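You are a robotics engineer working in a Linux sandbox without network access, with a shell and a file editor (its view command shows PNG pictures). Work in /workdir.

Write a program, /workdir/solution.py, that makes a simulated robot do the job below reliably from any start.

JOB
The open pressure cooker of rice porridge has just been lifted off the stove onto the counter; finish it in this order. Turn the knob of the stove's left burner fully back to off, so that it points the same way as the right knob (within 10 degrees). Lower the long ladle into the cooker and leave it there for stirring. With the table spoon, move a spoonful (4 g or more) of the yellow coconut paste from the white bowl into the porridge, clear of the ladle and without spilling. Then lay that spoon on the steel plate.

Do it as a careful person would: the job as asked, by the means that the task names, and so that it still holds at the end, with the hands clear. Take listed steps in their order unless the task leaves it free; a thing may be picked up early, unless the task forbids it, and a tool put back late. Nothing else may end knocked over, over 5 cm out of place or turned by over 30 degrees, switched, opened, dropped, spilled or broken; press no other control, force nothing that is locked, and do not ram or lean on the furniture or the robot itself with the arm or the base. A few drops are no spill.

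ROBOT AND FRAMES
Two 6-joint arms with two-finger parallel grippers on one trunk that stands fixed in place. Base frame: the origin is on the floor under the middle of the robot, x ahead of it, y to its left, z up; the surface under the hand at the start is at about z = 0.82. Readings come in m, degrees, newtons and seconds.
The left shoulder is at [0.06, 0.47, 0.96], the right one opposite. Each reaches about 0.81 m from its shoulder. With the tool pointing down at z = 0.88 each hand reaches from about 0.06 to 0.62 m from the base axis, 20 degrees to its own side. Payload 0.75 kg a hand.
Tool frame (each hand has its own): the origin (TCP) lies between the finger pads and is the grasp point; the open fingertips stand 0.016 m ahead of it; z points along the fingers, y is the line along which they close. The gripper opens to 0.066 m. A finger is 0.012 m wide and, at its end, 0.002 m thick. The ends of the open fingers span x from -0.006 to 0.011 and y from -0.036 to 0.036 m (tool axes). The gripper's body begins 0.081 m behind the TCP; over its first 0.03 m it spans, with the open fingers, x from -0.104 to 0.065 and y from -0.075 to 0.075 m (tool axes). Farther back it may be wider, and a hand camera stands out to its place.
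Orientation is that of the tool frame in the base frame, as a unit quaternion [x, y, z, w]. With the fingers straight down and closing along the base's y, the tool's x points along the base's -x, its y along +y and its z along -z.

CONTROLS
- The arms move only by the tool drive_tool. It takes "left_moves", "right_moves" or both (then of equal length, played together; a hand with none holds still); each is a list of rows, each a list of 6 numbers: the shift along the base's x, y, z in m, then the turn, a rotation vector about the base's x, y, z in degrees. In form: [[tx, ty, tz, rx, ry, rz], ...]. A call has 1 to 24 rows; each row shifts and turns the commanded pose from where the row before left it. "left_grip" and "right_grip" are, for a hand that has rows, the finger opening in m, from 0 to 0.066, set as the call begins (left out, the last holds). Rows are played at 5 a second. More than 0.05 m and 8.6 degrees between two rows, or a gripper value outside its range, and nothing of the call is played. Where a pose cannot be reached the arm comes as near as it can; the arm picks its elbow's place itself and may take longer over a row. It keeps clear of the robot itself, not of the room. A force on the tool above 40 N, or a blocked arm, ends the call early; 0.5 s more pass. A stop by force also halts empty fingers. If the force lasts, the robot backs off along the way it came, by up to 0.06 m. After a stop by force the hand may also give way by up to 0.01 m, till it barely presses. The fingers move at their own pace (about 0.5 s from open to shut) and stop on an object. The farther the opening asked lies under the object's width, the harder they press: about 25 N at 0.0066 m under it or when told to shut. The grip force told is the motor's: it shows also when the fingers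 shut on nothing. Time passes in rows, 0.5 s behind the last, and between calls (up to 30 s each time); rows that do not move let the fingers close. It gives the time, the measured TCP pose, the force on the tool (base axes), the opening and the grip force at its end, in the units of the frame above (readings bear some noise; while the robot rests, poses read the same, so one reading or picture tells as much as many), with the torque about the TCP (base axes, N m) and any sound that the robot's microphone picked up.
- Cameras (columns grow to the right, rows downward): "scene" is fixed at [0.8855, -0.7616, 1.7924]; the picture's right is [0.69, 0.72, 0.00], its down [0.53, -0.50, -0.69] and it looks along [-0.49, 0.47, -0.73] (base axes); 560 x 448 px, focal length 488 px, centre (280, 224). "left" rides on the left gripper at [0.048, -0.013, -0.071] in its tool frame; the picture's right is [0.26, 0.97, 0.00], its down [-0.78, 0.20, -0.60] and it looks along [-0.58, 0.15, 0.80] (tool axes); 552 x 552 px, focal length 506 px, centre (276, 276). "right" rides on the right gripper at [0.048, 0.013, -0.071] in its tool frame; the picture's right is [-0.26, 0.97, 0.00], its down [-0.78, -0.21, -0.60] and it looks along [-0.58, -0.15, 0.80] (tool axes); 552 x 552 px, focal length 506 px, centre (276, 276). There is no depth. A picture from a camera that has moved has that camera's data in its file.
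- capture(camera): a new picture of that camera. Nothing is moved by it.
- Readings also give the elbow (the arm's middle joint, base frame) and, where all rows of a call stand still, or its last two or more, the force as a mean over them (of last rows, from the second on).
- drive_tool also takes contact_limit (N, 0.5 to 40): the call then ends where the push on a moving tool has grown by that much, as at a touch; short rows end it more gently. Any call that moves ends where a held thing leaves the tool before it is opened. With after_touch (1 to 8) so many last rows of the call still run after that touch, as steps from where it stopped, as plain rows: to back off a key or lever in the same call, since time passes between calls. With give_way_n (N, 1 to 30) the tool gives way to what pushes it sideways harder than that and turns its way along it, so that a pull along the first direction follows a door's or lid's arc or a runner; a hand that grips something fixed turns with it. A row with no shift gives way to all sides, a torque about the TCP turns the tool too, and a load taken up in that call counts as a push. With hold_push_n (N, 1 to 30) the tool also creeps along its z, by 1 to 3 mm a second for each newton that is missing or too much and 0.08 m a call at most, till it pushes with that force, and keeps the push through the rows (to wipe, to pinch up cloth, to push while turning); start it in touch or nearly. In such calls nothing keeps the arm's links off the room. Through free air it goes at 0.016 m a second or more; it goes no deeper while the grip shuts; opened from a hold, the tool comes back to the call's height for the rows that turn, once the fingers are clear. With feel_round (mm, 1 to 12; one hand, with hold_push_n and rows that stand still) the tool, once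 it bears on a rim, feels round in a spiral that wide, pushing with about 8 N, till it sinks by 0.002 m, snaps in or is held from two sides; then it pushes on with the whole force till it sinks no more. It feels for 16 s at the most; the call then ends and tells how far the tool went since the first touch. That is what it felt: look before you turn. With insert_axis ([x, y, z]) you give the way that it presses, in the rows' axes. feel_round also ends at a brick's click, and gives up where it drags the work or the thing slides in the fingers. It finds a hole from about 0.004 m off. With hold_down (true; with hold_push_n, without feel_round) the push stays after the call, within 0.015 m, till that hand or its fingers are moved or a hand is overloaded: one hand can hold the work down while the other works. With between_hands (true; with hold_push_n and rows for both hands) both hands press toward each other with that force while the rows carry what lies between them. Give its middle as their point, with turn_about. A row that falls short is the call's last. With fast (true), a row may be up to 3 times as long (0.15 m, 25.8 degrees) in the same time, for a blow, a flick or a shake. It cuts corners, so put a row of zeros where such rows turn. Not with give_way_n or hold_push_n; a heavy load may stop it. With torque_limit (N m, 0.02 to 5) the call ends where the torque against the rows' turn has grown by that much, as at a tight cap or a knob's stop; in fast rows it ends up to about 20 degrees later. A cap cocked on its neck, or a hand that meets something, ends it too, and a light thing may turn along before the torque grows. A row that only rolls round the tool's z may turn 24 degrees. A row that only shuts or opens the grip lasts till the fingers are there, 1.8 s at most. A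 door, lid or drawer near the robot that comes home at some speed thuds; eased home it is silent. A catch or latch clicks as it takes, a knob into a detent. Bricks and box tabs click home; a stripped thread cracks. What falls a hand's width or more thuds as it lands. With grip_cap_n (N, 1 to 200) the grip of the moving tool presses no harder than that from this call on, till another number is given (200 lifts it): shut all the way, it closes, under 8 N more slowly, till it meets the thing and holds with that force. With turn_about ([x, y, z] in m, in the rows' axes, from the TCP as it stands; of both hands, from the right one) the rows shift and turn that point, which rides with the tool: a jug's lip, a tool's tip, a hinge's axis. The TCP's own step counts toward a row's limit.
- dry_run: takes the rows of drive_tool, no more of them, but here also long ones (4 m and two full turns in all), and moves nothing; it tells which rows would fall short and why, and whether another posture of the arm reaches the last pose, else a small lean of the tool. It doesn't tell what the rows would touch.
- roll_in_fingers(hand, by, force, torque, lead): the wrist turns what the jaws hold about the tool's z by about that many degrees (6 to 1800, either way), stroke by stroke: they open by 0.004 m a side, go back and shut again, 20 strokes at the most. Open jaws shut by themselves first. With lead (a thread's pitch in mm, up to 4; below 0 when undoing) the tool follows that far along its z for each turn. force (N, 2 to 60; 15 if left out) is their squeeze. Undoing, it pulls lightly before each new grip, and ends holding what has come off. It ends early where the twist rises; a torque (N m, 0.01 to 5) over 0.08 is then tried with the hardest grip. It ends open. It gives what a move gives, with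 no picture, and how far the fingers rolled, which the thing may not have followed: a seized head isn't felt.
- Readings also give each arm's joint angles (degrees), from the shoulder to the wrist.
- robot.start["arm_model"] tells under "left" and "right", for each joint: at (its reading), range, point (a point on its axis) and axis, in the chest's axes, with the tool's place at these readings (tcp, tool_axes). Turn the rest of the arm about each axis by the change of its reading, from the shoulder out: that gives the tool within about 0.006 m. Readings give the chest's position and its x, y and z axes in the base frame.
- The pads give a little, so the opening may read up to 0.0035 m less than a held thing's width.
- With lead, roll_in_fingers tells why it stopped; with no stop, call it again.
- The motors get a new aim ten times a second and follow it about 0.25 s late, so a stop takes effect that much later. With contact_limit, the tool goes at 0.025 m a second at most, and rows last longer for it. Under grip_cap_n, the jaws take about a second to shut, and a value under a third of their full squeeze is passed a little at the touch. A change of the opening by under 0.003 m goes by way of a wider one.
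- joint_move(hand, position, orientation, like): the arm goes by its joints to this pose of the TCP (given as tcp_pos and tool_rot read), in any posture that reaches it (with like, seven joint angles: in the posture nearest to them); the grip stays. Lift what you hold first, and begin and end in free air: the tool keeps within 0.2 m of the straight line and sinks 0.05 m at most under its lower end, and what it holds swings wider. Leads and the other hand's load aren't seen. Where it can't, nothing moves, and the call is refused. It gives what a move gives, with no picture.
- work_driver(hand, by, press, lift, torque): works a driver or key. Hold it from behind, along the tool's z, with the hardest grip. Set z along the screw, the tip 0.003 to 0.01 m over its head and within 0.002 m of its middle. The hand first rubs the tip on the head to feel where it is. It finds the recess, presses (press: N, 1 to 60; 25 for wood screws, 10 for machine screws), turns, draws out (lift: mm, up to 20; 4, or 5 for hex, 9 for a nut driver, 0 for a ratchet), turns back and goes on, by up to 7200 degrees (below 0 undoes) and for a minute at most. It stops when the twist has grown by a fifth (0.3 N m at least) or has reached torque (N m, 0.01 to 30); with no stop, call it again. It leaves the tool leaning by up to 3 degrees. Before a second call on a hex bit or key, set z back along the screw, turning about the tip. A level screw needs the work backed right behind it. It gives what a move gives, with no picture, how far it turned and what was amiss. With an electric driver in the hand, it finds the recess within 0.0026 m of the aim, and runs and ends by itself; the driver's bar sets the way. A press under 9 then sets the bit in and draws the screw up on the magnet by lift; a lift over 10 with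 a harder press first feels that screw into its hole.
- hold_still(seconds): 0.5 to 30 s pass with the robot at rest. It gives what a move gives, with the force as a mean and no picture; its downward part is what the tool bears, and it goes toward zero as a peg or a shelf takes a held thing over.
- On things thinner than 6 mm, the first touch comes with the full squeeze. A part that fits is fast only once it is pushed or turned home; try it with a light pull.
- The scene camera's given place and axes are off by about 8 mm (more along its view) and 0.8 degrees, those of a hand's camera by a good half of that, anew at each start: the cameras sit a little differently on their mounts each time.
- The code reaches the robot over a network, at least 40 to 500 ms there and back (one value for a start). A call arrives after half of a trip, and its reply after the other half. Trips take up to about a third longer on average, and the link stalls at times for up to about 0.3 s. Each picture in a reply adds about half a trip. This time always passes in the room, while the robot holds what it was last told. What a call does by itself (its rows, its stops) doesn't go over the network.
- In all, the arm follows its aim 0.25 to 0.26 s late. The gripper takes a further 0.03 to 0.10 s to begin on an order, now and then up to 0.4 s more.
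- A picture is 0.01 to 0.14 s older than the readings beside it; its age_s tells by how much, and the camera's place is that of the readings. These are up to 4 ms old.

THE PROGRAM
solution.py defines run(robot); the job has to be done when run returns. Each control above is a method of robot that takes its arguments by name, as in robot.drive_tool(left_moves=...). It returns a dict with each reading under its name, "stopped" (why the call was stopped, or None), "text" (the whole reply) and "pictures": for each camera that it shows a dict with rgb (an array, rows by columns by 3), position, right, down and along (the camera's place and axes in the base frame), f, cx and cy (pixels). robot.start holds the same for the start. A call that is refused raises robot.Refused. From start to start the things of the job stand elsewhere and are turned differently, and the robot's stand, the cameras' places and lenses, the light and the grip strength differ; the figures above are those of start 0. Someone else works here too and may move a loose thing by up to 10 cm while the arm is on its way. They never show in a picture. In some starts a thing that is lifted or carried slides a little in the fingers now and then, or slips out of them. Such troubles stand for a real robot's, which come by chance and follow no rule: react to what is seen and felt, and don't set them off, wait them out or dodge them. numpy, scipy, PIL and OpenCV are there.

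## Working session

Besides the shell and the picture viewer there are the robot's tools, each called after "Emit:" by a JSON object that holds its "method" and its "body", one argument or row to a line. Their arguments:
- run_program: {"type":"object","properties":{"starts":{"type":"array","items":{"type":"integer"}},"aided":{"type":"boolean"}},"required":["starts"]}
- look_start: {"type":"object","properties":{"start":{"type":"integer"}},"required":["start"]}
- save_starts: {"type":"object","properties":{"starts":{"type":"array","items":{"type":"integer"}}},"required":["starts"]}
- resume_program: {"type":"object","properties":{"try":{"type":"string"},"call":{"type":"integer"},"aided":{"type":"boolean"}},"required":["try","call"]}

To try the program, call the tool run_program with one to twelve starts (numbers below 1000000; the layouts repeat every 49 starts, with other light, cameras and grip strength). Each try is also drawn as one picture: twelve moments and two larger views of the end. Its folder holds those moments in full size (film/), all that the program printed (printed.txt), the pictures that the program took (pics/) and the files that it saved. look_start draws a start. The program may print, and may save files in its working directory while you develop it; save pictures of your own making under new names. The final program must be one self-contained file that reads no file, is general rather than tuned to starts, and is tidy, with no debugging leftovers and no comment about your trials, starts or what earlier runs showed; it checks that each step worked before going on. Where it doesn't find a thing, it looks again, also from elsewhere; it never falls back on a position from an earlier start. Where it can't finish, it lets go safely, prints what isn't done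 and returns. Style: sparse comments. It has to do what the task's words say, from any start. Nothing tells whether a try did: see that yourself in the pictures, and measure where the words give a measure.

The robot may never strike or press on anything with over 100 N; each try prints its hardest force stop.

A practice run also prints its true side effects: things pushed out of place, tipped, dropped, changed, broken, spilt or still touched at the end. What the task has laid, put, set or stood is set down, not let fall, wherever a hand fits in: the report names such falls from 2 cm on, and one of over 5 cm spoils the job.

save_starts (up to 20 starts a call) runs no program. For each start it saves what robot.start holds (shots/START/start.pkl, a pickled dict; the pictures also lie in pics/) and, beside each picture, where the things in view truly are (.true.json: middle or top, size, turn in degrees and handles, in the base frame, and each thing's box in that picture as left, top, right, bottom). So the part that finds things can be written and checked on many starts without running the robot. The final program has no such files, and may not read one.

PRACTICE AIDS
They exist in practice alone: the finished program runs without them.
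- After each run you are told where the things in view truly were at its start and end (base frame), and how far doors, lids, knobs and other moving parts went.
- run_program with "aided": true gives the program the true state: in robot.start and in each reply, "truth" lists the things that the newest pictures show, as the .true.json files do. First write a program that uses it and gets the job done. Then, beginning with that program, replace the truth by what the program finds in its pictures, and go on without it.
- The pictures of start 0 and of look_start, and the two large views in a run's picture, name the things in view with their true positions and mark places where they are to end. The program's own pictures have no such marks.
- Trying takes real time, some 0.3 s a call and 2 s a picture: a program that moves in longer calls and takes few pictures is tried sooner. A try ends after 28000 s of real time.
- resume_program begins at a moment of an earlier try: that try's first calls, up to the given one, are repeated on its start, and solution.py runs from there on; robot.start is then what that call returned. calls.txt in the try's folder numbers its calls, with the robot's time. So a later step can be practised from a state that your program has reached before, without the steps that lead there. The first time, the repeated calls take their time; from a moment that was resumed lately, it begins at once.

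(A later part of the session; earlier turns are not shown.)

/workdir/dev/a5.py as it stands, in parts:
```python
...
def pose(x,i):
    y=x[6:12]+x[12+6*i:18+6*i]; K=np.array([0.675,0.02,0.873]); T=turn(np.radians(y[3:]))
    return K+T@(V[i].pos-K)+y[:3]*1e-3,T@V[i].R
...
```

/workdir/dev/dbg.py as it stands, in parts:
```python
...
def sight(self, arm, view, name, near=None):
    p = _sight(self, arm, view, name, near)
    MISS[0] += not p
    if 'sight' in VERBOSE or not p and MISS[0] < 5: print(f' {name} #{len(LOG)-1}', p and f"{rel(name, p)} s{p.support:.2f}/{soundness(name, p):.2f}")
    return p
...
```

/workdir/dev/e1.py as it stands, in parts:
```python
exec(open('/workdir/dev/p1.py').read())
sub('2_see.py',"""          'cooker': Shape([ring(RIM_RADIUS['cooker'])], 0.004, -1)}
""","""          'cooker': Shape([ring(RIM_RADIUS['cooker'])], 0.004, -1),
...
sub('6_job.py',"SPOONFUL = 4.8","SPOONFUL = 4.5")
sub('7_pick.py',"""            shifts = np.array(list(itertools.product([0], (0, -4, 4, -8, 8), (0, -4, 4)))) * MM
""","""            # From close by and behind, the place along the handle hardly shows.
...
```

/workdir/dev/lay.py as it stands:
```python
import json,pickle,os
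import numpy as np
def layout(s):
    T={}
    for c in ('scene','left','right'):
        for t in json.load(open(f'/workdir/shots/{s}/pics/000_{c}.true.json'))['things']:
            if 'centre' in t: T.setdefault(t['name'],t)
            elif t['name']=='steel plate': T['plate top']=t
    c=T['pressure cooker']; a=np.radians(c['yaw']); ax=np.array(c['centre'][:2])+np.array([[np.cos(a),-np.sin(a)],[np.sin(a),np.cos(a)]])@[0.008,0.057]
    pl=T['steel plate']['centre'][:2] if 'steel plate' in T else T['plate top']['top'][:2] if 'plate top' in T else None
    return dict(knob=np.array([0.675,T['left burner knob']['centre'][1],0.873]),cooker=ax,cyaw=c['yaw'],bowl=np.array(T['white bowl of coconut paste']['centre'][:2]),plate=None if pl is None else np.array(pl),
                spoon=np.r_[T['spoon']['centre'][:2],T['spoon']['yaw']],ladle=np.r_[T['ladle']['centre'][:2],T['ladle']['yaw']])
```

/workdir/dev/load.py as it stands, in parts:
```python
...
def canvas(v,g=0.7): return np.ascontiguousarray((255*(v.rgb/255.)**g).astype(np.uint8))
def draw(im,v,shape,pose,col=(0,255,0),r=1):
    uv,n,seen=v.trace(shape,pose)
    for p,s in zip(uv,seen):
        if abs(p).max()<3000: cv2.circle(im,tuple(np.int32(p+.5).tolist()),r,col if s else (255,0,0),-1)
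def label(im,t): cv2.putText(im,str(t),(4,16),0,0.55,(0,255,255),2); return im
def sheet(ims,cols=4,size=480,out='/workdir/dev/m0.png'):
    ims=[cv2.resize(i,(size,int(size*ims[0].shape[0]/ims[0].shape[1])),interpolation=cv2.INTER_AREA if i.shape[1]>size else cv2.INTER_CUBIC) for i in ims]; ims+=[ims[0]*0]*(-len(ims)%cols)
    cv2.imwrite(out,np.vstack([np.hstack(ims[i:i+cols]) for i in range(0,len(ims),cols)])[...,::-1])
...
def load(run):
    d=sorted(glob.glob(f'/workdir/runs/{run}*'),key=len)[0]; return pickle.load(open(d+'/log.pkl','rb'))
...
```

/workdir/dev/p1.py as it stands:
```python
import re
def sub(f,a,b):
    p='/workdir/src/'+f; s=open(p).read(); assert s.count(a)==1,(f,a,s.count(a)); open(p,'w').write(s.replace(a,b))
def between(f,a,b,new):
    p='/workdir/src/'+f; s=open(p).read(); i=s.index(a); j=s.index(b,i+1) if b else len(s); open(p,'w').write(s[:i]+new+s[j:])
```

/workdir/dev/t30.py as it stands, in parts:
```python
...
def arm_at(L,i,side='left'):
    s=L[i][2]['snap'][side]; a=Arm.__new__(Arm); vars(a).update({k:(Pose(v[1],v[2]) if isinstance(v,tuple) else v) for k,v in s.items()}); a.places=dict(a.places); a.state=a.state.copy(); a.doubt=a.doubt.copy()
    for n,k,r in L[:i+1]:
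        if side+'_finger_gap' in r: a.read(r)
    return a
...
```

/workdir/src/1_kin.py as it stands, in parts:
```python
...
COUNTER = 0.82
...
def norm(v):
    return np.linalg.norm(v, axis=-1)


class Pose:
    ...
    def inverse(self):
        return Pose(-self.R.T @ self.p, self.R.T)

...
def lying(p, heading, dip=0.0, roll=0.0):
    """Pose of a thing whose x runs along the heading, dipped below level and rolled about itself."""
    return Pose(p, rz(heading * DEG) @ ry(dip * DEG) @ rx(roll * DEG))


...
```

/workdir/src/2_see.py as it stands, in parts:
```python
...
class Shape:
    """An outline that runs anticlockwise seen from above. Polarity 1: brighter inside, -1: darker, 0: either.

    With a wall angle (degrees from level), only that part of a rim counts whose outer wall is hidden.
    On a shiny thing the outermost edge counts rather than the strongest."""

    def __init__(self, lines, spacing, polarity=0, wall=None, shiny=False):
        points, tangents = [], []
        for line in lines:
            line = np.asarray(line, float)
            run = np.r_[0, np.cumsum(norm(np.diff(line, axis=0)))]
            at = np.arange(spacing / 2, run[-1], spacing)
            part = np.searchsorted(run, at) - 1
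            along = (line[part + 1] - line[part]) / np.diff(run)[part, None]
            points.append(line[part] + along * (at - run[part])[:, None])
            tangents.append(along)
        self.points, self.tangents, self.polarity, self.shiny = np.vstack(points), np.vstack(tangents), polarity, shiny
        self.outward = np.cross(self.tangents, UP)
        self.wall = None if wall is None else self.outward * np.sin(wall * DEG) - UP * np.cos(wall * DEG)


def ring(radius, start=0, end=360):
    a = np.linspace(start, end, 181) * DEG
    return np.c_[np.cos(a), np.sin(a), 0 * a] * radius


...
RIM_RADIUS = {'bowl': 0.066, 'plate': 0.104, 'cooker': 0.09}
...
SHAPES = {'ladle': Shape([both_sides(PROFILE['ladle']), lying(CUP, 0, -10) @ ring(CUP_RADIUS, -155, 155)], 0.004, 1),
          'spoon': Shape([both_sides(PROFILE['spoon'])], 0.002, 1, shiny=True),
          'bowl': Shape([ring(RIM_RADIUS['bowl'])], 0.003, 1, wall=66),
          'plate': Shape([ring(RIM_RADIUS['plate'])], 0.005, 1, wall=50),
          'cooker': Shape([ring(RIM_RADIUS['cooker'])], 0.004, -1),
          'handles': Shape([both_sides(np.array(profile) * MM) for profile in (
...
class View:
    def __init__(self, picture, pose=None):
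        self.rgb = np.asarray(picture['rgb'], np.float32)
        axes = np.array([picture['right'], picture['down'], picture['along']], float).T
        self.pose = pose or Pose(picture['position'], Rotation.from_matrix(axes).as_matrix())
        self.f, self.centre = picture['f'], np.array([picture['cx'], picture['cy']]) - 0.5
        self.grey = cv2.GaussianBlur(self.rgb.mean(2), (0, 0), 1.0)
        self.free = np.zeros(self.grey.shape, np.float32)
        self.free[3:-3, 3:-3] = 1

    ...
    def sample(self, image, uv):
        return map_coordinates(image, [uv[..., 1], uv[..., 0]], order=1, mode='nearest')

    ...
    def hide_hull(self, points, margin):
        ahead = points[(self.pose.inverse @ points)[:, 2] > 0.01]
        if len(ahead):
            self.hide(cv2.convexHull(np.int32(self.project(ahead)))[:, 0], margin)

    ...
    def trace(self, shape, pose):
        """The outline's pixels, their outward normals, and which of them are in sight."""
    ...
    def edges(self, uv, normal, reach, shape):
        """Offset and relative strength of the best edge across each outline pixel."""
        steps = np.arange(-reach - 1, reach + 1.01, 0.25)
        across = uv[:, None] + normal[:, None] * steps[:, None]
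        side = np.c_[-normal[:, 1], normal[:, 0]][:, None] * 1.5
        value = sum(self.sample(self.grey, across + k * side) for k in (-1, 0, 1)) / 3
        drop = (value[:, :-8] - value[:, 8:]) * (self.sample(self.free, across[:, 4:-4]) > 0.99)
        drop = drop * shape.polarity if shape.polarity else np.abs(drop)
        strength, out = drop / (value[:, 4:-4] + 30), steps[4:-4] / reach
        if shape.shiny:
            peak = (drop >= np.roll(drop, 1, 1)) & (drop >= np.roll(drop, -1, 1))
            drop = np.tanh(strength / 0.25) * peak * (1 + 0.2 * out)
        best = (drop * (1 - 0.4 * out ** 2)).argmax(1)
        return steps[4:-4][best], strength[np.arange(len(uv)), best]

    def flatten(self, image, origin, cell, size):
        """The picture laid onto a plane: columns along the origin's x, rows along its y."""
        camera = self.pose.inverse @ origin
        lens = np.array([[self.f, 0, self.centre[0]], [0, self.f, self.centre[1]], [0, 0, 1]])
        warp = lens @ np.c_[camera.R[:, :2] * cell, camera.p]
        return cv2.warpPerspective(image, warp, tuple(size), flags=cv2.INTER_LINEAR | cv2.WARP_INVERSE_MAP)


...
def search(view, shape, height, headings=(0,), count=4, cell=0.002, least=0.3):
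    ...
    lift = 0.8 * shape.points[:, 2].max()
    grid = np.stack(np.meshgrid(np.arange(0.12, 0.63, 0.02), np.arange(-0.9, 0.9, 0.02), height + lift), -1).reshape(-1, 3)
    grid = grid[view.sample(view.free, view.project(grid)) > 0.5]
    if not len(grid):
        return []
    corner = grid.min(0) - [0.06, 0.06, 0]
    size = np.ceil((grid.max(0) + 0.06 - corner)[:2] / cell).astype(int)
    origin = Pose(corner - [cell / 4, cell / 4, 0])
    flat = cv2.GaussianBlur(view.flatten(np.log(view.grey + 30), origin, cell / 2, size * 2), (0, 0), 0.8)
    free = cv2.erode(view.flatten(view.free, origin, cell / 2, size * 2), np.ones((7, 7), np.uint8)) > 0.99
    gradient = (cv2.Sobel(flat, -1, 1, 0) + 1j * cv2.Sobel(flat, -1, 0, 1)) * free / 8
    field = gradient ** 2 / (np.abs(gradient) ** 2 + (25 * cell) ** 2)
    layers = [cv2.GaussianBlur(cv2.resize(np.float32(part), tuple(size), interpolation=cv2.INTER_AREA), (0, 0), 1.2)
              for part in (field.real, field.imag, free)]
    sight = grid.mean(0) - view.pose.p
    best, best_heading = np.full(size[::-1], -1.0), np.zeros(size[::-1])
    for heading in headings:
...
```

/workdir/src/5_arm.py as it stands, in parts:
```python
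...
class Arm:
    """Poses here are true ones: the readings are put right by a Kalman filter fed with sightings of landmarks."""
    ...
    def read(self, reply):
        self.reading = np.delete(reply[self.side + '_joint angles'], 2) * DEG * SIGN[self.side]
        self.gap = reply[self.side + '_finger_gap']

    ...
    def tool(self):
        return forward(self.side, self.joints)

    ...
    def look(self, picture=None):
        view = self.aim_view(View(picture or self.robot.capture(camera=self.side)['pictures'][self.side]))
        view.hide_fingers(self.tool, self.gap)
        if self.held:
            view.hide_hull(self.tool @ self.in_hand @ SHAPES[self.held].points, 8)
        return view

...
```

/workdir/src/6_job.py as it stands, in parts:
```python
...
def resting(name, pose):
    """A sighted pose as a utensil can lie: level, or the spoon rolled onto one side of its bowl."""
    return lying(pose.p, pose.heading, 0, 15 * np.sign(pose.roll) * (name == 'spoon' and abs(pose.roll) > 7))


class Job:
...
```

Emit:
{"method": "run_program", "body": {
  "starts": [21,23,24,29,30,31,32,33],
  "aided": true
}}

```text
start 21: the program ran to its end; ended at 526 s after 298 calls; force stops 0; side effects: none; picture: runs/055_start21/film.png
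truly, at the start (base frame, m): left burner knob middle [0.666, 0.02, 0.873], turned to 90.0 degrees (shut 0.0, open 180.0); ladle middle [0.298, -0.397, 0.825], turned -89.0 degrees; pressure cooker middle [0.432, -0.177, 0.89], turned 0.0 degrees; spoon middle [0.295, 0.177, 0.829], turned -180.0 degrees; white bowl of coconut paste middle [0.495, 0.125, 0.85], turned 83.0 degrees; steel plate top [0.35, 0.379, 0.821], turned 53.0 degrees; steel plate middle [0.35, 0.379, 0.83], turned 53.0 degrees
truly, at the end (base frame, m): left burner knob middle [0.666, 0.02, 0.873], turned to -0.0 degrees (shut 0.0, open 180.0); ladle middle [0.403, -0.165, 0.929], turned -130.0 degrees; pressure cooker middle [0.432, -0.177, 0.89], turned 0.0 degrees; spoon middle [0.332, 0.104, 0.829], turned -162.0 degrees; white bowl of coconut paste middle [0.495, 0.125, 0.85], turned 83.0 degrees; steel plate top [0.35, 0.379, 0.821], turned 53.0 degrees; steel plate middle [0.35, 0.379, 0.83], turned 53.0 degrees; steel bowl middle [0.585, 0.51, 0.845], turned -90.0 degrees
truly, parts that move: left burner knob turns from 0 (shut) to 180 (open) degrees: 90 at the start, -0 to 90 on the way, -0 at the end; lighter button slides from 0 (shut) to 14 (open) mm: -0 at the start, -0 to -0 on the way, -0 at the end; right burner knob turns from 0 (shut) to 180 (open) degrees: 0 at the start, 0 to 0 on the way, 0 at the end
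 hold ladle #28 [ -4  -3  -9   0 242]
 MOVED spoon #44 [ 37. -73.   0.]
 spoon #46 None
 spoon #51 None
 spoon #54 None
 spoon #58 None
Trying again: the spoon cannot be picked up.
Trying again: the spoon cannot be picked up.
Trying again: the spoon cannot be picked up.
TROUBLE the spoon cannot be picked up 297 ['add_paste', 'pick_up']
[8, 33]

start 23: the program ran to its end; ended at 144 s after 86 calls; force stops 0; side effects: none; picture: runs/055_start23/film.png
truly, at the start (base frame, m): left burner knob middle [0.666, 0.07, 0.873], turned to 90.0 degrees (shut 0.0, open 180.0); ladle middle [0.298, -0.347, 0.825], turned -89.0 degrees; pressure cooker middle [0.432, -0.127, 0.89], turned 0.0 degrees; spoon middle [0.294, 0.123, 0.829], turned 179.0 degrees; white bowl of coconut paste middle [0.47, 0.18, 0.85], turned -90.0 degrees; steel plate top [0.337, 0.452, 0.821], turned 151.0 degrees; steel plate middle [0.337, 0.452, 0.83], turned 151.0 degrees
truly, at the end (base frame, m): left burner knob middle [0.666, 0.07, 0.873], turned to -0.0 degrees (shut 0.0, open 180.0); ladle middle [0.405, -0.114, 0.927], turned -131.0 degrees; pressure cooker middle [0.432, -0.127, 0.89], turned 0.0 degrees; spoon middle [0.338, 0.458, 0.839], turned -69.0 degrees; white bowl of coconut paste middle [0.473, 0.178, 0.85], turned -91.0 degrees; steel plate top [0.337, 0.452, 0.821], turned 151.0 degrees; steel plate middle [0.337, 0.452, 0.83], turned 151.0 degrees; steel bowl middle [0.585, 0.56, 0.845], turned -90.0 degrees
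truly, parts that move: left burner knob turns from 0 (shut) to 180 (open) degrees: 90 at the start, -0 to 90 on the way, -0 at the end; lighter button slides from 0 (shut) to 14 (open) mm: -0 at the start, -0 to -0 on the way, -0 at the end; right burner knob turns from 0 (shut) to 180 (open) degrees: 0 at the start, 0 to 0 on the way, 0 at the end
 hold ladle #24 [ -3  13  -5   0 242]
 hold ladle #28 [  0   3 -14   3 244]
 hold spoon #54 [-13  -8   2   1  76]
 hold spoon #55 [ 5 14  3  0 76]
 g 6.0 #64
 tip r 55 off ladle 57 z 35
 fl 423 #74
 hold spoon #75 [-9 12 -5  7 71]
 fl 500 #84
[8, 34, 74, 84]

start 24: the program ran to its end; ended at 157 s after 107 calls; force stops 0; side effects: none; picture: runs/055_start24/film.png
truly, at the start (base frame, m): left burner knob middle [0.666, 0.02, 0.873], turned to 90.0 degrees (shut 0.0, open 180.0); ladle middle [0.252, -0.377, 0.825], turned -90.0 degrees; pressure cooker middle [0.46, -0.162, 0.89], turned -7.0 degrees; spoon middle [0.241, 0.127, 0.829], turned -91.0 degrees; white bowl of coconut paste middle [0.45, 0.159, 0.85], turned -98.0 degrees; steel plate top [0.333, 0.353, 0.821], turned -88.0 degrees; steel plate middle [0.333, 0.353, 0.83], turned -88.0 degrees
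truly, at the end (base frame, m): left burner knob middle [0.666, 0.02, 0.873], turned to -0.0 degrees (shut 0.0, open 180.0); ladle middle [0.433, -0.145, 0.928], turned -132.0 degrees; pressure cooker middle [0.46, -0.162, 0.89], turned -7.0 degrees; spoon middle [0.333, 0.354, 0.837], turned -71.0 degrees; white bowl of coconut paste middle [0.45, 0.159, 0.85], turned -98.0 degrees; steel plate top [0.333, 0.353, 0.821], turned -88.0 degrees; steel plate middle [0.333, 0.353, 0.83], turned -88.0 degrees; steel bowl middle [0.585, 0.51, 0.845], turned -90.0 degrees
truly, parts that move: left burner knob turns from 0 (shut) to 180 (open) degrees: 90 at the start, -0 to 90 on the way, -0 at the end; lighter button slides from 0 (shut) to 14 (open) mm: -0 at the start, -0 to -0 on the way, -0 at the end; right burner knob turns from 0 (shut) to 180 (open) degrees: 0 at the start, 0 to 0 on the way, 0 at the end; left store cupboard door turns from 0 (shut) to 108 (open) degrees: 0 at the start, 0 to 0 on the way, 0 at the end
Trying again: the ladle has slipped from the fingers.
 leans False #28 50 vs 90.0 10
 ladle #34 None
 g 5.1 #85
 tip r 56 off ladle 50 z 38
 fl 227 #95
 fl 567 #105
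[8, 57, 95, 105]

start 29: the program ran to its end; ended at 142 s after 98 calls; force stops 1, the hardest at 40 N; side effects: none; picture: runs/055_start29/film.png
truly, at the start (base frame, m): left burner knob middle [0.666, 0.02, 0.873], turned to 90.0 degrees (shut 0.0, open 180.0); ladle middle [0.249, -0.388, 0.825], turned -89.0 degrees; pressure cooker middle [0.432, -0.177, 0.89], turned 0.0 degrees; spoon middle [0.32, 0.11, 0.829], turned -60.0 degrees; white bowl of coconut paste middle [0.491, 0.109, 0.85], turned 73.0 degrees; steel plate top [0.32, 0.325, 0.821], turned 89.0 degrees; steel tumbler middle [0.56, 0.78, 0.866], turned -90.0 degrees; steel bowl middle [0.58, 0.655, 0.845], turned -90.0 degrees
truly, at the end (base frame, m): left burner knob middle [0.666, 0.02, 0.873], turned to -0.0 degrees (shut 0.0, open 180.0); ladle middle [0.401, -0.163, 0.928], turned -132.0 degrees; pressure cooker middle [0.432, -0.177, 0.89], turned 0.0 degrees; spoon middle [0.318, 0.325, 0.837], turned -70.0 degrees; white bowl of coconut paste middle [0.493, 0.108, 0.85], turned 72.0 degrees; steel plate top [0.32, 0.325, 0.821], turned 89.0 degrees; steel plate middle [0.32, 0.325, 0.83], turned 89.0 degrees; steel bowl middle [0.585, 0.51, 0.845], turned -90.0 degrees
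truly, parts that move: left burner knob turns from 0 (shut) to 180 (open) degrees: 90 at the start, -0 to 90 on the way, -0 at the end; lighter button slides from 0 (shut) to 14 (open) mm: -0 at the start, -0 to -0 on the way, -0 at the end; right burner knob turns from 0 (shut) to 180 (open) degrees: 0 at the start, 0 to 0 on the way, 0 at the end
 MOVED spoon #52 [ -6. -56.   0.]
 spoon #53 None
 hold spoon #65 [ -1 -17   2   2  76]
 g 10.5 #76
 tip r 62 off ladle 61 z 35
 fl 475 #86
 fl 779 #96
[15, 40, 86, 96]

start 30: the program ran to its end; ended at 161 s after 89 calls; force stops 1, the hardest at 40 N; side effects: none; picture: runs/055_start30/film.png
truly, at the start (base frame, m): left burner knob middle [0.666, 0.02, 0.873], turned to 90.0 degrees (shut 0.0, open 180.0); ladle middle [0.298, -0.397, 0.825], turned -89.0 degrees; pressure cooker middle [0.432, -0.177, 0.89], turned 0.0 degrees; spoon middle [0.32, 0.11, 0.829], turned -60.0 degrees; white bowl of coconut paste middle [0.47, 0.13, 0.85], turned -90.0 degrees; steel plate top [0.352, 0.39, 0.821], turned -137.0 degrees; steel plate middle [0.352, 0.39, 0.83], turned -137.0 degrees
truly, at the end (base frame, m): left burner knob middle [0.666, 0.02, 0.873], turned to -0.0 degrees (shut 0.0, open 180.0); ladle middle [0.409, -0.164, 0.927], turned -129.0 degrees; pressure cooker middle [0.432, -0.177, 0.89], turned 0.0 degrees; spoon middle [0.353, 0.39, 0.836], turned -71.0 degrees; white bowl of coconut paste middle [0.475, 0.125, 0.85], turned -89.0 degrees; steel plate top [0.352, 0.39, 0.821], turned -137.0 degrees; steel plate middle [0.352, 0.39, 0.83], turned -137.0 degrees; steel bowl middle [0.585, 0.51, 0.845], turned -90.0 degrees
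truly, parts that move: left burner knob turns from 0 (shut) to 180 (open) degrees: 90 at the start, -0 to 90 on the way, -0 at the end; lighter button slides from 0 (shut) to 14 (open) mm: -0 at the start, -0 to -0 on the way, -0 at the end; right burner knob turns from 0 (shut) to 180 (open) degrees: 0 at the start, 0 to 0 on the way, 0 at the end
 hold ladle #32 [ -6  -2  -6  -2 244]
 leans True #37 42 vs 51.0 36
 MOVED white bowl of coconut paste #64 [ 5. -5.  0.]
 g 6.9 #67
 tip r 56 off ladle 60 z 36
 fl 114 #77
 fl 404 #87
[12, 37, 77, 87]

start 31: the program ran to its end; ended at 205 s after 111 calls; force stops 1, the hardest at 40 N; side effects: none; picture: runs/055_start31/film.png
truly, at the start (base frame, m): left burner knob middle [0.666, 0.02, 0.873], turned to 90.0 degrees (shut 0.0, open 180.0); ladle middle [0.29, -0.165, 0.825], turned 98.0 degrees; pressure cooker middle [0.503, -0.3, 0.89], turned 12.0 degrees; spoon middle [0.32, 0.11, 0.829], turned -60.0 degrees; white bowl of coconut paste middle [0.499, 0.059, 0.85], turned -134.0 degrees; steel plate top [0.366, 0.364, 0.821], turned -63.0 degrees; steel plate middle [0.366, 0.364, 0.83], turned -63.0 degrees
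truly, at the end (base frame, m): left burner knob middle [0.666, 0.019, 0.873], turned to -0.0 degrees (shut 0.0, open 180.0); ladle middle [0.463, -0.289, 0.929], turned -130.0 degrees; pressure cooker middle [0.503, -0.3, 0.89], turned 12.0 degrees; spoon middle [0.367, 0.367, 0.837], turned -68.0 degrees; white bowl of coconut paste middle [0.501, 0.057, 0.85], turned -134.0 degrees; steel plate top [0.366, 0.364, 0.821], turned -63.0 degrees; steel plate middle [0.366, 0.364, 0.83], turned -63.0 degrees; steel bowl middle [0.585, 0.51, 0.845], turned -90.0 degrees; right burner knob middle [0.666, -0.292, 0.873], turned to 0.0 degrees (shut 0.0, open 180.0)
truly, parts that move: left burner knob turns from 0 (shut) to 180 (open) degrees: 90 at the start, -0 to 90 on the way, -0 at the end; lighter button slides from 0 (shut) to 14 (open) mm: -0 at the start, -0 to -0 on the way, -0 at the end; right burner knob turns from 0 (shut) to 180 (open) degrees: 0 at the start, 0 to 0 on the way, 0 at the end
 hold spoon #60 [-5 11  1  0 75]
 hold spoon #61 [-26   2 -52  19  88]
 !! #62 ['stopped in row 2 (left hand): the held thing left the tool']
Trying again: the spoon has slipped from the fingers.
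 hold spoon #80 [-7  8  2 -2 77]
 g 6.0 #89
 tip r 55 off ladle 58 z 41
 fl 711 #99
 hold spoon #103 [-12   9  -5   6  74]
 fl 554 #109
[14, 40, 99, 109]

start 32: the program ran to its end; ended at 235 s after 143 calls; force stops 0; side effects: none; picture: runs/055_start32/film.png
truly, at the start (base frame, m): left burner knob middle [0.666, 0.02, 0.873], turned to 90.0 degrees (shut 0.0, open 180.0); ladle middle [0.298, -0.397, 0.825], turned -89.0 degrees; pressure cooker middle [0.432, -0.177, 0.89], turned 0.0 degrees; spoon middle [0.304, 0.126, 0.829], turned -141.0 degrees; white bowl of coconut paste middle [0.5, 0.149, 0.85], turned -168.0 degrees; steel plate top [0.346, 0.393, 0.821], turned 108.0 degrees; steel plate middle [0.346, 0.393, 0.83], turned 108.0 degrees
truly, at the end (base frame, m): left burner knob middle [0.666, 0.02, 0.873], turned to -0.0 degrees (shut 0.0, open 180.0); ladle middle [0.401, -0.161, 0.928], turned -132.0 degrees; pressure cooker middle [0.432, -0.177, 0.89], turned 0.0 degrees; spoon middle [0.344, 0.407, 0.839], turned -69.0 degrees; white bowl of coconut paste middle [0.501, 0.148, 0.85], turned -168.0 degrees; steel plate top [0.346, 0.393, 0.821], turned 108.0 degrees; steel plate middle [0.346, 0.393, 0.83], turned 108.0 degrees; steel bowl middle [0.585, 0.51, 0.845], turned -90.0 degrees
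truly, parts that move: left burner knob turns from 0 (shut) to 180 (open) degrees: 90 at the start, -0 to 90 on the way, -0 at the end; lighter button slides from 0 (shut) to 14 (open) mm: -0 at the start, -0 to -0 on the way, -0 at the end; right burner knob turns from 0 (shut) to 180 (open) degrees: 0 at the start, 0 to 0 on the way, 0 at the end
 spoon #41 None
 spoon #43 None
 hold spoon #60 [-9  0  0  5 70]
 g 3.6 #63
 g 3.0 #73
 g 4.3 #82
 tip r 61 off ladle 59 z 37
 fl 274 #92
 g 0.9 #102
 g 3.6 #112
 g 3.0 #121
 tip r 66 off ladle 65 z 37
 fl 473 #131
 hold spoon #132 [-20  -2  -5   6  66]
 fl 318 #141
[8, 33, 131, 141]

start 33: the program ran to its end; ended at 163 s after 103 calls; force stops 0; side effects: none; picture: runs/055_start33/film.png
truly, at the start (base frame, m): left burner knob middle [0.666, 0.02, 0.873], turned to 90.0 degrees (shut 0.0, open 180.0); ladle middle [0.298, -0.397, 0.825], turned -89.0 degrees; pressure cooker middle [0.432, -0.177, 0.89], turned 0.0 degrees; spoon middle [0.292, 0.118, 0.829], turned -43.0 degrees; white bowl of coconut paste middle [0.47, 0.13, 0.85], turned -90.0 degrees; steel plate top [0.365, 0.35, 0.821], turned 23.0 degrees; steel plate middle [0.365, 0.35, 0.83], turned 23.0 degrees
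truly, at the end (base frame, m): left burner knob middle [0.666, 0.02, 0.873], turned to -0.0 degrees (shut 0.0, open 180.0); ladle middle [0.403, -0.159, 0.926], turned -132.0 degrees; pressure cooker middle [0.432, -0.177, 0.89], turned 0.0 degrees; spoon middle [0.362, 0.352, 0.836], turned -68.0 degrees; white bowl of coconut paste middle [0.473, 0.127, 0.85], turned -89.0 degrees; steel plate top [0.365, 0.35, 0.821], turned 23.0 degrees; steel plate middle [0.365, 0.35, 0.83], turned 23.0 degrees; steel bowl middle [0.585, 0.51, 0.845], turned -90.0 degrees
truly, parts that move: left burner knob turns from 0 (shut) to 180 (open) degrees: 90 at the start, -0 to 90 on the way, -0 at the end; lighter button slides from 0 (shut) to 14 (open) mm: -0 at the start, -0 to -0 on the way, -0 at the end; right burner knob turns from 0 (shut) to 180 (open) degrees: 0 at the start, 0 to 0 on the way, 0 at the end; right pot cupboard door turns from 0 (shut) to 108 (open) degrees: 0 at the start, 0 to 0 on the way, 0 at the end
 !! #52 ['stopped in row 7 (left hand): the held thing left the tool']
Trying again: the spoon has slipped from the fingers.
 g 13.4 #81
 tip r 58 off ladle 56 z 36
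 fl 440 #91
 hold spoon #92 [-11   3  -6   8  71]
 fl 881 #101
[8, 33, 91, 101]
```

```bash
cd /workdir/dev; cat t21.py t35.py t44.py t22.py; python3 t35.py 055_start21 | cut -c1-900; sed -n 44,64p ../runs/055_start21/calls.txt | cut -c1-150
```

```text
exec(open('/workdir/dev/load.py').read())
# usage: t21.py run:i,j,k run:i ...  [cols size]
ims=[]; A=[a for a in sys.argv[1:] if ':' in a]; B=[int(a) for a in sys.argv[1:] if ':' not in a] or [4,400]
for a in A:
    run,idx=a.split(':'); L=load(run)
    for i in map(int,idx.split(',')):
        while L[i][0]!='capture': i+=1
        for side,pic in L[i][2]['pictures'].items(): ims.append(label(canvas(View(pic))[::-1,::-1].copy(),f"{run} {i} {side[0]}"))
sheet(ims,*B)
exec(open('/workdir/dev/load.py').read())
for run in sys.argv[1:]:
    L=load(run); print(run,' '.join(f"{i}{list(r['pictures'])[0][0]}:{r['snap'][list(r['pictures'])[0]]['held'] and r['snap'][list(r['pictures'])[0]]['held'][0] or ''}" for i,(n,k,r) in enumerate(L) if n=='capture'))
exec(open('/workdir/dev/t30.py').read().split("if __name__")[0])
# t44.py name run:i,j,k ... : replay sightings (far, far, near)
name=sys.argv[1]; side='left' if name=='spoon' else 'right'; ims=[]
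for a in sys.argv[2:]:
    run,idx=a.split(':'); L=load(run); thing=None; idx=list(map(int,idx.split(',')))
    for i in idx:
        arm=arm_at(L,i,side); v=arm.look(L[i][2]['pictures'][side]); near=thing if i==idx[-1] else None
        p=Job.sight(None,arm,v,name,near); t=[t for t in L[i][2]['truth'] if t['name']==name]
        im=canvas(v)
        if near: draw(im,v,SHAPES[name],near,(0,120,255))
        if p:
            draw(im,v,SHAPES[name],p); thing=resting(name,p)
            if t: t=t[0]; T=lying(np.r_[t['centre'][:2],COUNTER],t['yaw']+180*(name=='ladle')); print(run,i,'err in thing',(T.inverse@p.p)*1e3,round(p.heading-T.heading,1),'roll',round(p.roll),'sup',round(p.support,2),'sd',np.sqrt(np.diag(T.R.T@np.linalg.inv(p.information+np.diag(spread(300,3)**-2))[:3,:3]@T.R))*1e3)
        ims.append(label(im[::-1,::-1].copy(),f'{run} {i}'))
sheet(ims,3,500)
exec(open('/workdir/dev/load.py').read())
# crops round the spoon's scoop in right-camera pictures: t22.py run [run...]
ims=[]
for run in sys.argv[1:]:
  L=load(run)
  for i,(n,k,r) in enumerate(L):
    if n=='capture' and 'right' in r['pictures']:
        t=[t for t in r['truth'] if t['name']=='spoon']
        if not t or t[0]['centre'][2]<.87: continue
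        t=t[0]; v=View(r['pictures']['right']); c=v.project(lying(t['centre'],t['yaw'],t['tilt'] if t['tilt']<60 else 0)@[.062,0,.004]); k=2.2
        M=np.array([[k,0,200-k*c[0]],[0,k,150-k*c[1]]])
        ims.append(label(cv2.warpAffine(canvas(v,1),M,(400,300),flags=cv2.INTER_CUBIC)[::-1,::-1].copy(),f"{run} {i} tilt {t['tilt']}"))
sheet(ims,4,400)
44 68.0 s drive_tool
45 69.5 s drive_tool
46 69.6 s capture
47 70.9 s drive_tool
48 74.3 s drive_tool
49 74.4 s capture
50 79.3 s drive_tool
51 79.4 s capture
52 81.4 s drive_tool
53 84.3 s drive_tool
54 84.4 s capture
55 87.3 s drive_tool
56 87.4 s capture
57 92.6 s drive_tool
58 92.7 s capture
59 95.1 s drive_tool
60 97.9 s drive_tool
61 98.0 s capture
62 100.7 s drive_tool
63 100.8 s capture
64 106.0 s drive_toolTraceback (most recent call last):
  File "/workdir/dev/t35.py", line 3, in <module>
    L=load(run); print(run,' '.join(f"{i}{list(r['pictures'])[0][0]}:{r['snap'][list(r['pictures'])[0]]['held'] and r['snap'][list(r['pictures'])[0]]['held'][0] or ''}" for i,(n,k,r) in enumerate(L) if n=='capture'))
                           ~~~~~~~~^^^^^^^^^^^^^^^^^^^^^^^^^^^^^^^^^^^^^^^^^^^^^^^^^^^^^^^^^^^^^^^^^^^^^^^^^^^^^^^^^^^^^^^^^^^^^^^^^^^^^^^^^^^^^^^^^^^^^^^^^^^^^^^^^^^^^^^^^^^^^^^^^^^^^^^^^^^^^^^^^^^^^^^^^^^^^^^^^^^^
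  File "/workdir/dev/t35.py", line 3, in <genexpr>
    L=load(run); print(run,' '.join(f"{i}{list(r['pictures'])[0][0]}:{r['snap'][list(r['pictures'])[0]]['held'] and r['snap'][list(r['pictures'])[0]]['held'][0] or ''}" for i,(n,k,r) in enumerate(L) if n=='capture'))
                                                                      ~~~~~~~~~^^^^^^^^^^^^^^^^^^^^^^^^
KeyError: 'scene'
```

```bash
cd /workdir/dev; cat > t35.py <<'EOF'
exec(open('/workdir/dev/load.py').read())
for run in sys.argv[1:]:
    L=load(run); print(run,' '.join(f"{i}{list(r['pictures'])[0][0]}" for i,(n,k,r) in enumerate(L) if n=='capture'))
EOF
python3 t44.py spoon 055_start21:49,51 055_start21:54,56,58
```

```text
055_start21 49 err in thing [-5.6 -6.4  6.4] 0.4 roll 15 sup 0.87 sd [0.6 1.3 1.8]
055_start21 51 err in thing [-5.9 -6.6  3.6] 0.1 roll 17 sup 0.55 sd [2.6 0.8 2.6]
055_start21 56 err in thing [-6.8 -5.  -0.8] -1.5 roll 4 sup 0.78 sd [1.2 2.4 5.3]
```

View /workdir/dev/m0.png

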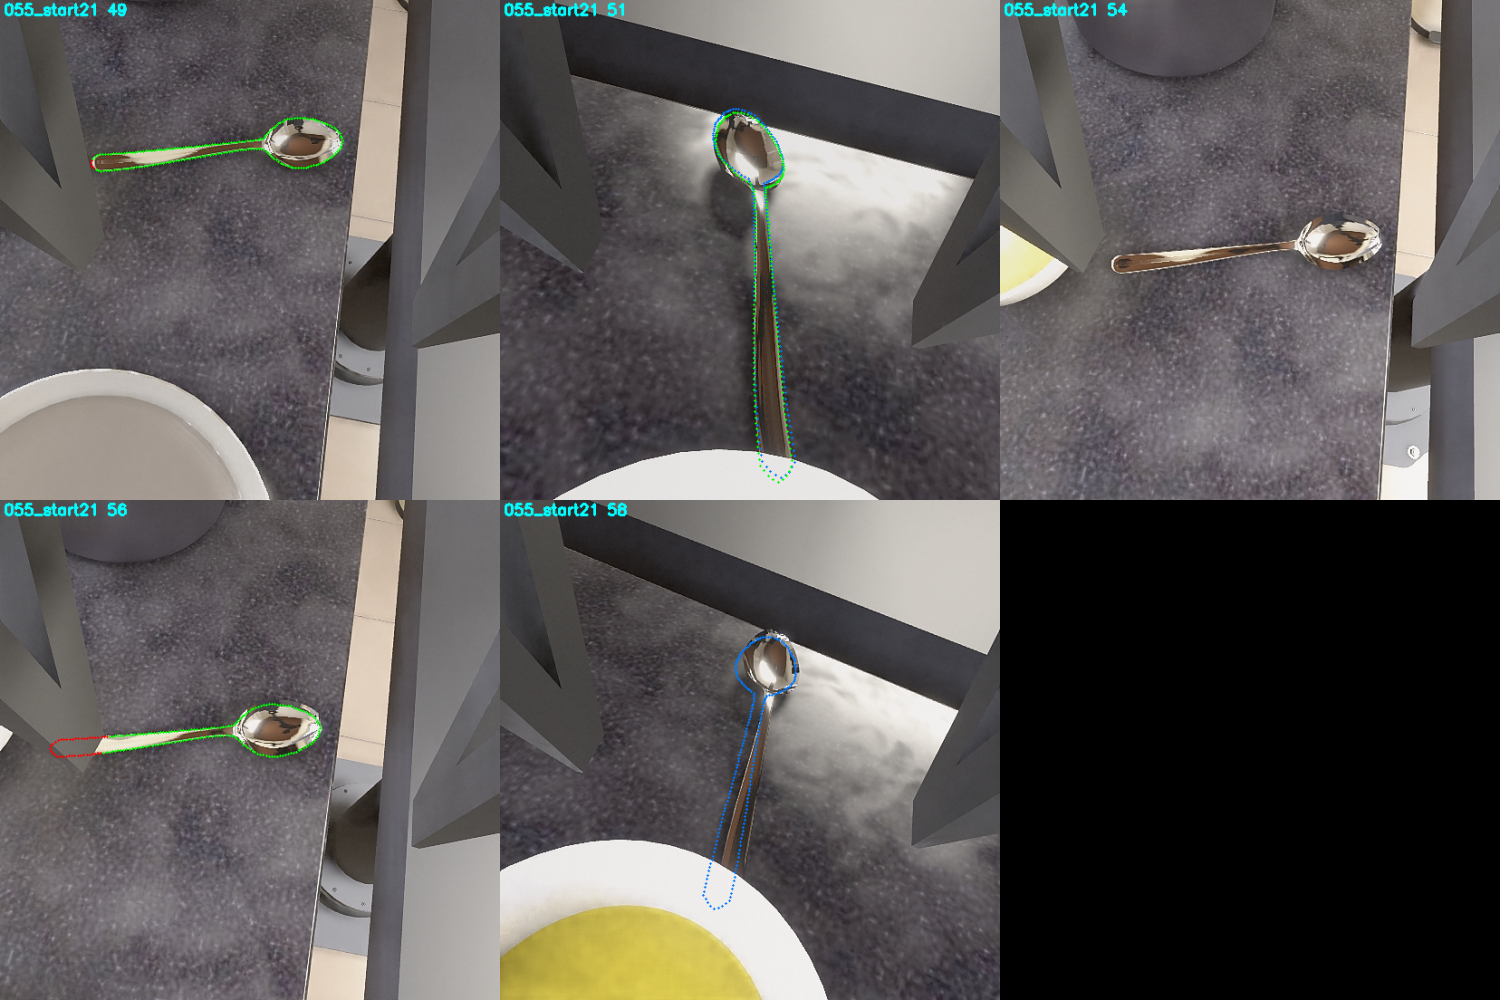

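```bash
cd /workdir/dev; cat t30.py | head -20; cat > t51.py <<'EOF'
# replay all sightings of a utensil: t51.py name runglob...
exec(open('/workdir/dev/t30.py').read().split("if __name__")[0])
import os
name=sys.argv[1]; side='left' if name=='spoon' else 'right'; D=[]
for g in sys.argv[2:]:
  for d in sorted(glob.glob(f'/workdir/runs/{g}*')):
    run=os.path.basename(d); L=pickle.load(open(d+'/log.pkl','rb'))
    for i,(n,k,r) in enumerate(L):
        if n!='capture' or side not in r['pictures'] or 'snap' not in r or r['snap'][side]['held']: continue
        t=[t for t in r['truth'] if t['name']==name]
        if not t or t[0]['centre'][2]>.836 or t[0]['tilt']>30: continue
        t=t[0]; arm=arm_at(L,i,side); v=arm.look(r['pictures'][side]); T=lying(np.r_[t['centre'][:2],COUNTER],t['yaw']+180*(name=='ladle'))
        near=norm(arm.tool.p-T.p)<.075
        if (near or v.trace(SHAPES[name],T)[2].mean()>.85 and norm(v.pose.p-T.p)<.47):
            D.append(dict(run=run,i=i,near=near,T=(T.p,T.R),tilt=t['tilt'],pic=r['pictures'][side],snap=r['snap'],reading=arm.reading,gap=arm.gap))
pickle.dump(D,open(f'/workdir/dev/s_{name}.pkl','wb')); print(len(D),sum(d['near'] for d in D))
EOF
python3 t51.py spoon 047 055; python3 t51.py ladle 047 055
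```

```text
exec(open('/workdir/dev/load.py').read())
def arm_at(L,i,side='left'):
    s=L[i][2]['snap'][side]; a=Arm.__new__(Arm); vars(a).update({k:(Pose(v[1],v[2]) if isinstance(v,tuple) else v) for k,v in s.items()}); a.places=dict(a.places); a.state=a.state.copy(); a.doubt=a.doubt.copy()
    for n,k,r in L[:i+1]:
        if side+'_finger_gap' in r: a.read(r)
    return a
if __name__=='__main__':
  ims=[]
  for run in sys.argv[1:]:
    L=load(run)
    for i,(n,k,r) in enumerate(L):
        if n=='capture' and 'left' in r['pictures'] and i<16:
            a=arm_at(L,i); v=a.look(r['pictures']['left']); before=a.places.get('knob')
            d=find_dial(v,a.sighting_doubt(before),before) if before is not None else None
            im=canvas(v,.55)
            if d:
                for p in [*HIGH_ENDS,OFF_LABEL,[0,0,0],[FIN_FRONT,0,0]]: cv2.circle(im,tuple(np.int32(v.project(d@p)+.5).tolist()),2,(0,255,0),-1)
                raw=(d.p-before)*1e3; f=a.survey(v,'knob')['knob']
                print(run,i,'raw-prior',raw,'post seen-place',(f.p-a.places['knob'])*1e3,'tilt',rotvec(f.R)/DEG,'sd',np.sqrt(np.diag(np.linalg.inv(d.information+np.diag(spread(300,1.5)**-2))))[:3]*1e3,'sup',d.support,d.angle and round(d.angle),'place',a.places['knob'][:2]*1e3,a.state[:6]/DEG)
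            for e in finger_edges(a.gap):
136 18
42 22
```

```bash
cd /workdir/dev; cat > t52.py <<'EOF'
# evaluate sightings: t52.py name [show]
exec(open('/workdir/dev/load.py').read())
name=sys.argv[1]; side='left' if name=='spoon' else 'right'; D=pickle.load(open(f'/workdir/dev/s_{name}.pkl','rb'))
def arm_of(d):
    s=d['snap'][side]; a=Arm.__new__(Arm); vars(a).update({k:(Pose(v[1],v[2]) if isinstance(v,tuple) else v) for k,v in s.items()}); a.reading,a.gap=d['reading'],d['gap']; return a
ims=[]; last={}; cnt={}; R={True:[],False:[]}
for d in D:
    cnt[d['run']]=cnt.get(d['run'],0)+1
    if cnt[d['run']]>24: continue
    arm=arm_of(d); v=arm.look(d['pic']); T=Pose(*d['T']); near=last.get(d['run']) if d['near'] else None
    if d['near'] and not near: continue
    moved=near and norm(near.p-T.p)>.03
    p=Job.sight(None,arm,v,name,near); im=canvas(v)
    if p and not d['near']: last[d['run']]=resting(name,p)
    e=p and (T.inverse@p.p)*1e3; h=p and (p.heading-T.heading+180)%360-180
    bad=bool(p)==bool(moved) or p and (norm(e[:2])>22 or abs(h)>8)
    R[d['near']].append(bool(bad))
    if bad or 'all' in sys.argv and d['near']:
        print(d['run'],d['i'],'near' if d['near'] else 'far','moved' if moved else '',p and f"{e} {h:.1f} roll {p.roll:.0f}/{d['tilt']} s {p.support:.2f}")
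        if near: draw(im,v,SHAPES[name],near,(0,120,255))
        if p: draw(im,v,SHAPES[name],p)
        ims.append(label(im[::-1,::-1].copy(),f"{d['run']} {d['i']}"))
print('bad near',sum(R[True]),len(R[True]),'far',sum(R[False]),len(R[False]))
if ims: sheet(ims[:12],4,400)
EOF
time python3 t52.py spoon; python3 t52.py spoon >/dev/null
```

```text
047_start22 40 far  None
047_start27 41 far  None
047_start27 53 far  None
047_start27 55 far  None
055_start21 51 far  None
055_start21 54 far  None
055_start21 58 far  None
055_start21 61 far  None
055_start21 65 far  None
055_start21 70 far  None
055_start21 73 far  None
055_start21 77 far  None
055_start21 80 far  None
055_start21 84 far  None
055_start21 87 far  None
055_start21 91 far  None
055_start21 94 far  None
055_start21 98 far  None
055_start21 110 far  None
055_start21 115 far  None
055_start21 118 far  None
055_start21 122 far  None
055_start21 125 far  None
055_start30 87 far  None
055_start32 41 far  None
055_start33 101 far  None
bad near 0 18 far 26 73
real	1m43.091s
user	1m38.637s
sys	0m0.386s
```

View /workdir/dev/m0.png

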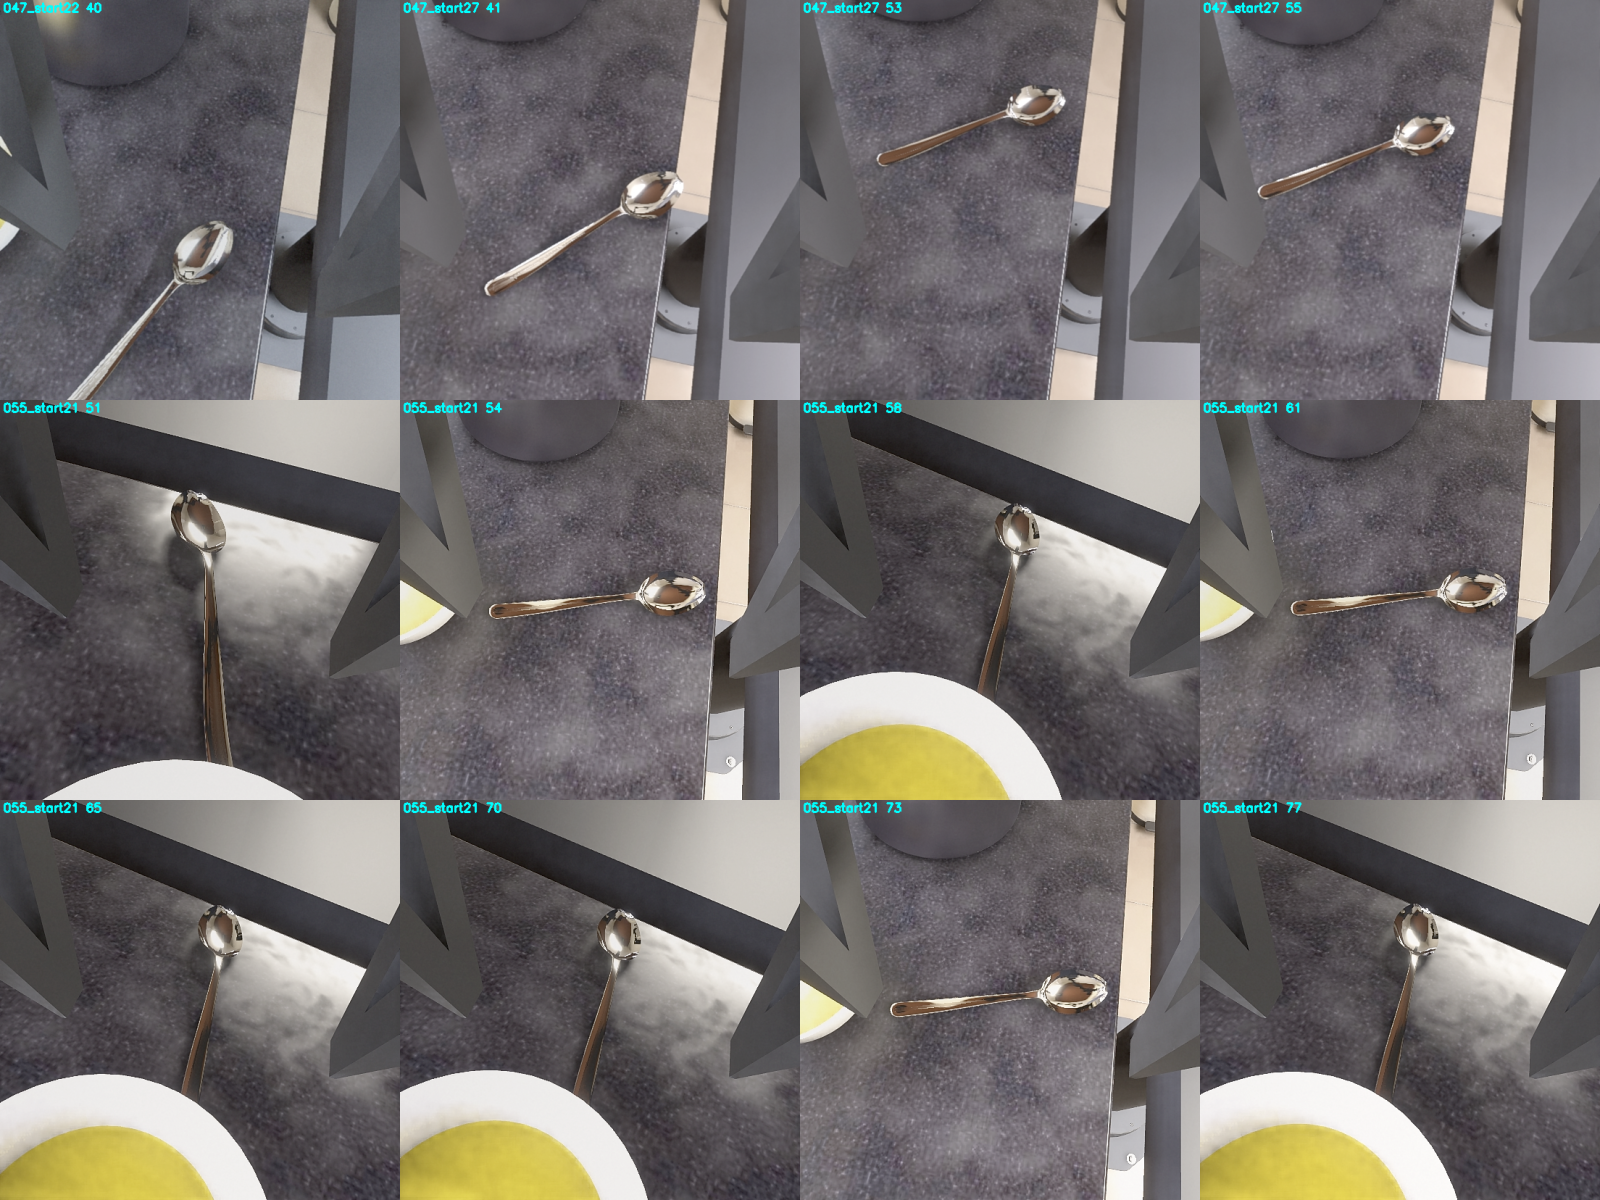

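```bash
cd /workdir/dev; cp -r ../src src_055; sed -i "s/near=norm(arm.tool.p-T.p)<.075/near=norm(arm.tool.p-T.p)<.12 and arm.tool.p[2]<.875/" t51.py; python3 t51.py spoon 047 055
cat > e2.py <<'EOF'
exec(open('/workdir/dev/p1.py').read())
sub('2_see.py',"""        self.grey = cv2.GaussianBlur(self.rgb.mean(2), (0, 0), 1.0)
""","""        self.grey, self.warm = (cv2.GaussianBlur(self.rgb @ np.float32(mix), (0, 0), 1.0)
                                for mix in ([1 / 3, 1 / 3, 1 / 3], [1.3, 0.3, -0.6]))
""")
sub('2_see.py',"value = sum(self.sample(self.grey, across + k * side) for k in (-1, 0, 1)) / 3","value = sum(self.sample(self.warm if shape.shiny else self.grey, across + k * side) for k in (-1, 0, 1)) / 3")
sub('2_see.py',"On a shiny thing the outermost edge counts rather than the strongest.","On a shiny thing, which also mirrors dark wood, warm colour counts as bright, and the outermost edge is taken.")
sub('2_see.py',"flat = cv2.GaussianBlur(view.flatten(np.log(view.grey + 30), origin, cell / 2, size * 2), (0, 0), 0.8)","""level = np.log(np.maximum(view.warm if shape.shiny else view.grey, 0) + 30)
    flat = cv2.GaussianBlur(view.flatten(level, origin, cell / 2, size * 2), (0, 0), 0.8)""")
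sub('7_pick.py',"""        if near:
            # From""","""        for vessel in {'bowl', 'cooker'} & set(arm.places):
            view.hide_hull(arm.places[vessel] + ring(RIM_RADIUS[vessel] + 0.005), 0)
        if near:
            # From""")
EOF
python3 e2.py; sed -i "s/if cnt\[d\['run'\]\]>24: continue/if cnt[d['run']]>14: continue/" t52.py; time python3 t52.py spoon all
```

```text
139 21
047_start1 55 near  [ 5.4 15.  -1.2] -1.1 roll -3/0 s 0.73
047_start19 51 near  [ 3.7 -0.9 -0. ] -1.4 roll -2/0 s 0.88
047_start21 60 near  [-0.9 -9.3  0.4] 1.0 roll -1/0 s 0.74
047_start22 49 near  [-1.  -4.7 -2. ] -0.2 roll -2/0 s 0.76
047_start24 45 far  None
047_start24 53 near  [ 0.2  0.8 -1.1] -0.4 roll -1/0 s 0.68
047_start25 57 near  [-6.2 -3.1  4.2] -0.7 roll -2/0 s 0.60
047_start26 48 near  [ -0.5 -11.5  -0.9] -0.3 roll -2/0 s 0.66
047_start27 50 near moved None
047_start27 62 near  [-0.4  6.6 -0.7] -0.5 roll 16/17 s 0.83
047_start28 45 near  [0.9 4.4 8.1] -2.1 roll -4/0 s 0.64
055_start21 46 near moved None
055_start21 51 far  None
055_start21 58 far  None
055_start21 65 far  None
055_start21 70 far  None
055_start21 77 far  None
055_start23 47 near  [13.1  6.6 -1.3] -0.5 roll -2/0 s 0.81
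055_start24 65 far  None
055_start24 70 near  [ 0.7 -0.1 -1.7] -0.4 roll -2/0 s 0.71
055_start29 53 near moved None
055_start29 61 near  [-1.5 19.4  3.7] 0.8 roll 15/17 s 0.83
055_start30 50 near  [-3.3 -2.3 -0.9] -0.2 roll -2/0 s 0.92
055_start30 87 far  None
055_start31 56 near  [  2.6 -12.2  -0.7] -1.0 roll -1/0 s 0.81
055_start31 76 near  [  5.8 -10.2  -1.1] -0.8 roll -15/14 s 0.67
055_start32 50 near  [-1.1  4.1  0.1] -0.6 roll -2/0 s 0.91
055_start33 46 near  [ 1.7 -3.1 -1.5] -1.4 roll -1/0 s 0.75
055_start33 66 near  [ 3.7 -5.4  0.1] -0.5 roll -2/0 s 0.85
055_start33 101 far  None
bad near 0 21 far 9 62
real	1m24.824s
user	1m23.654s
sys	0m0.239s
```

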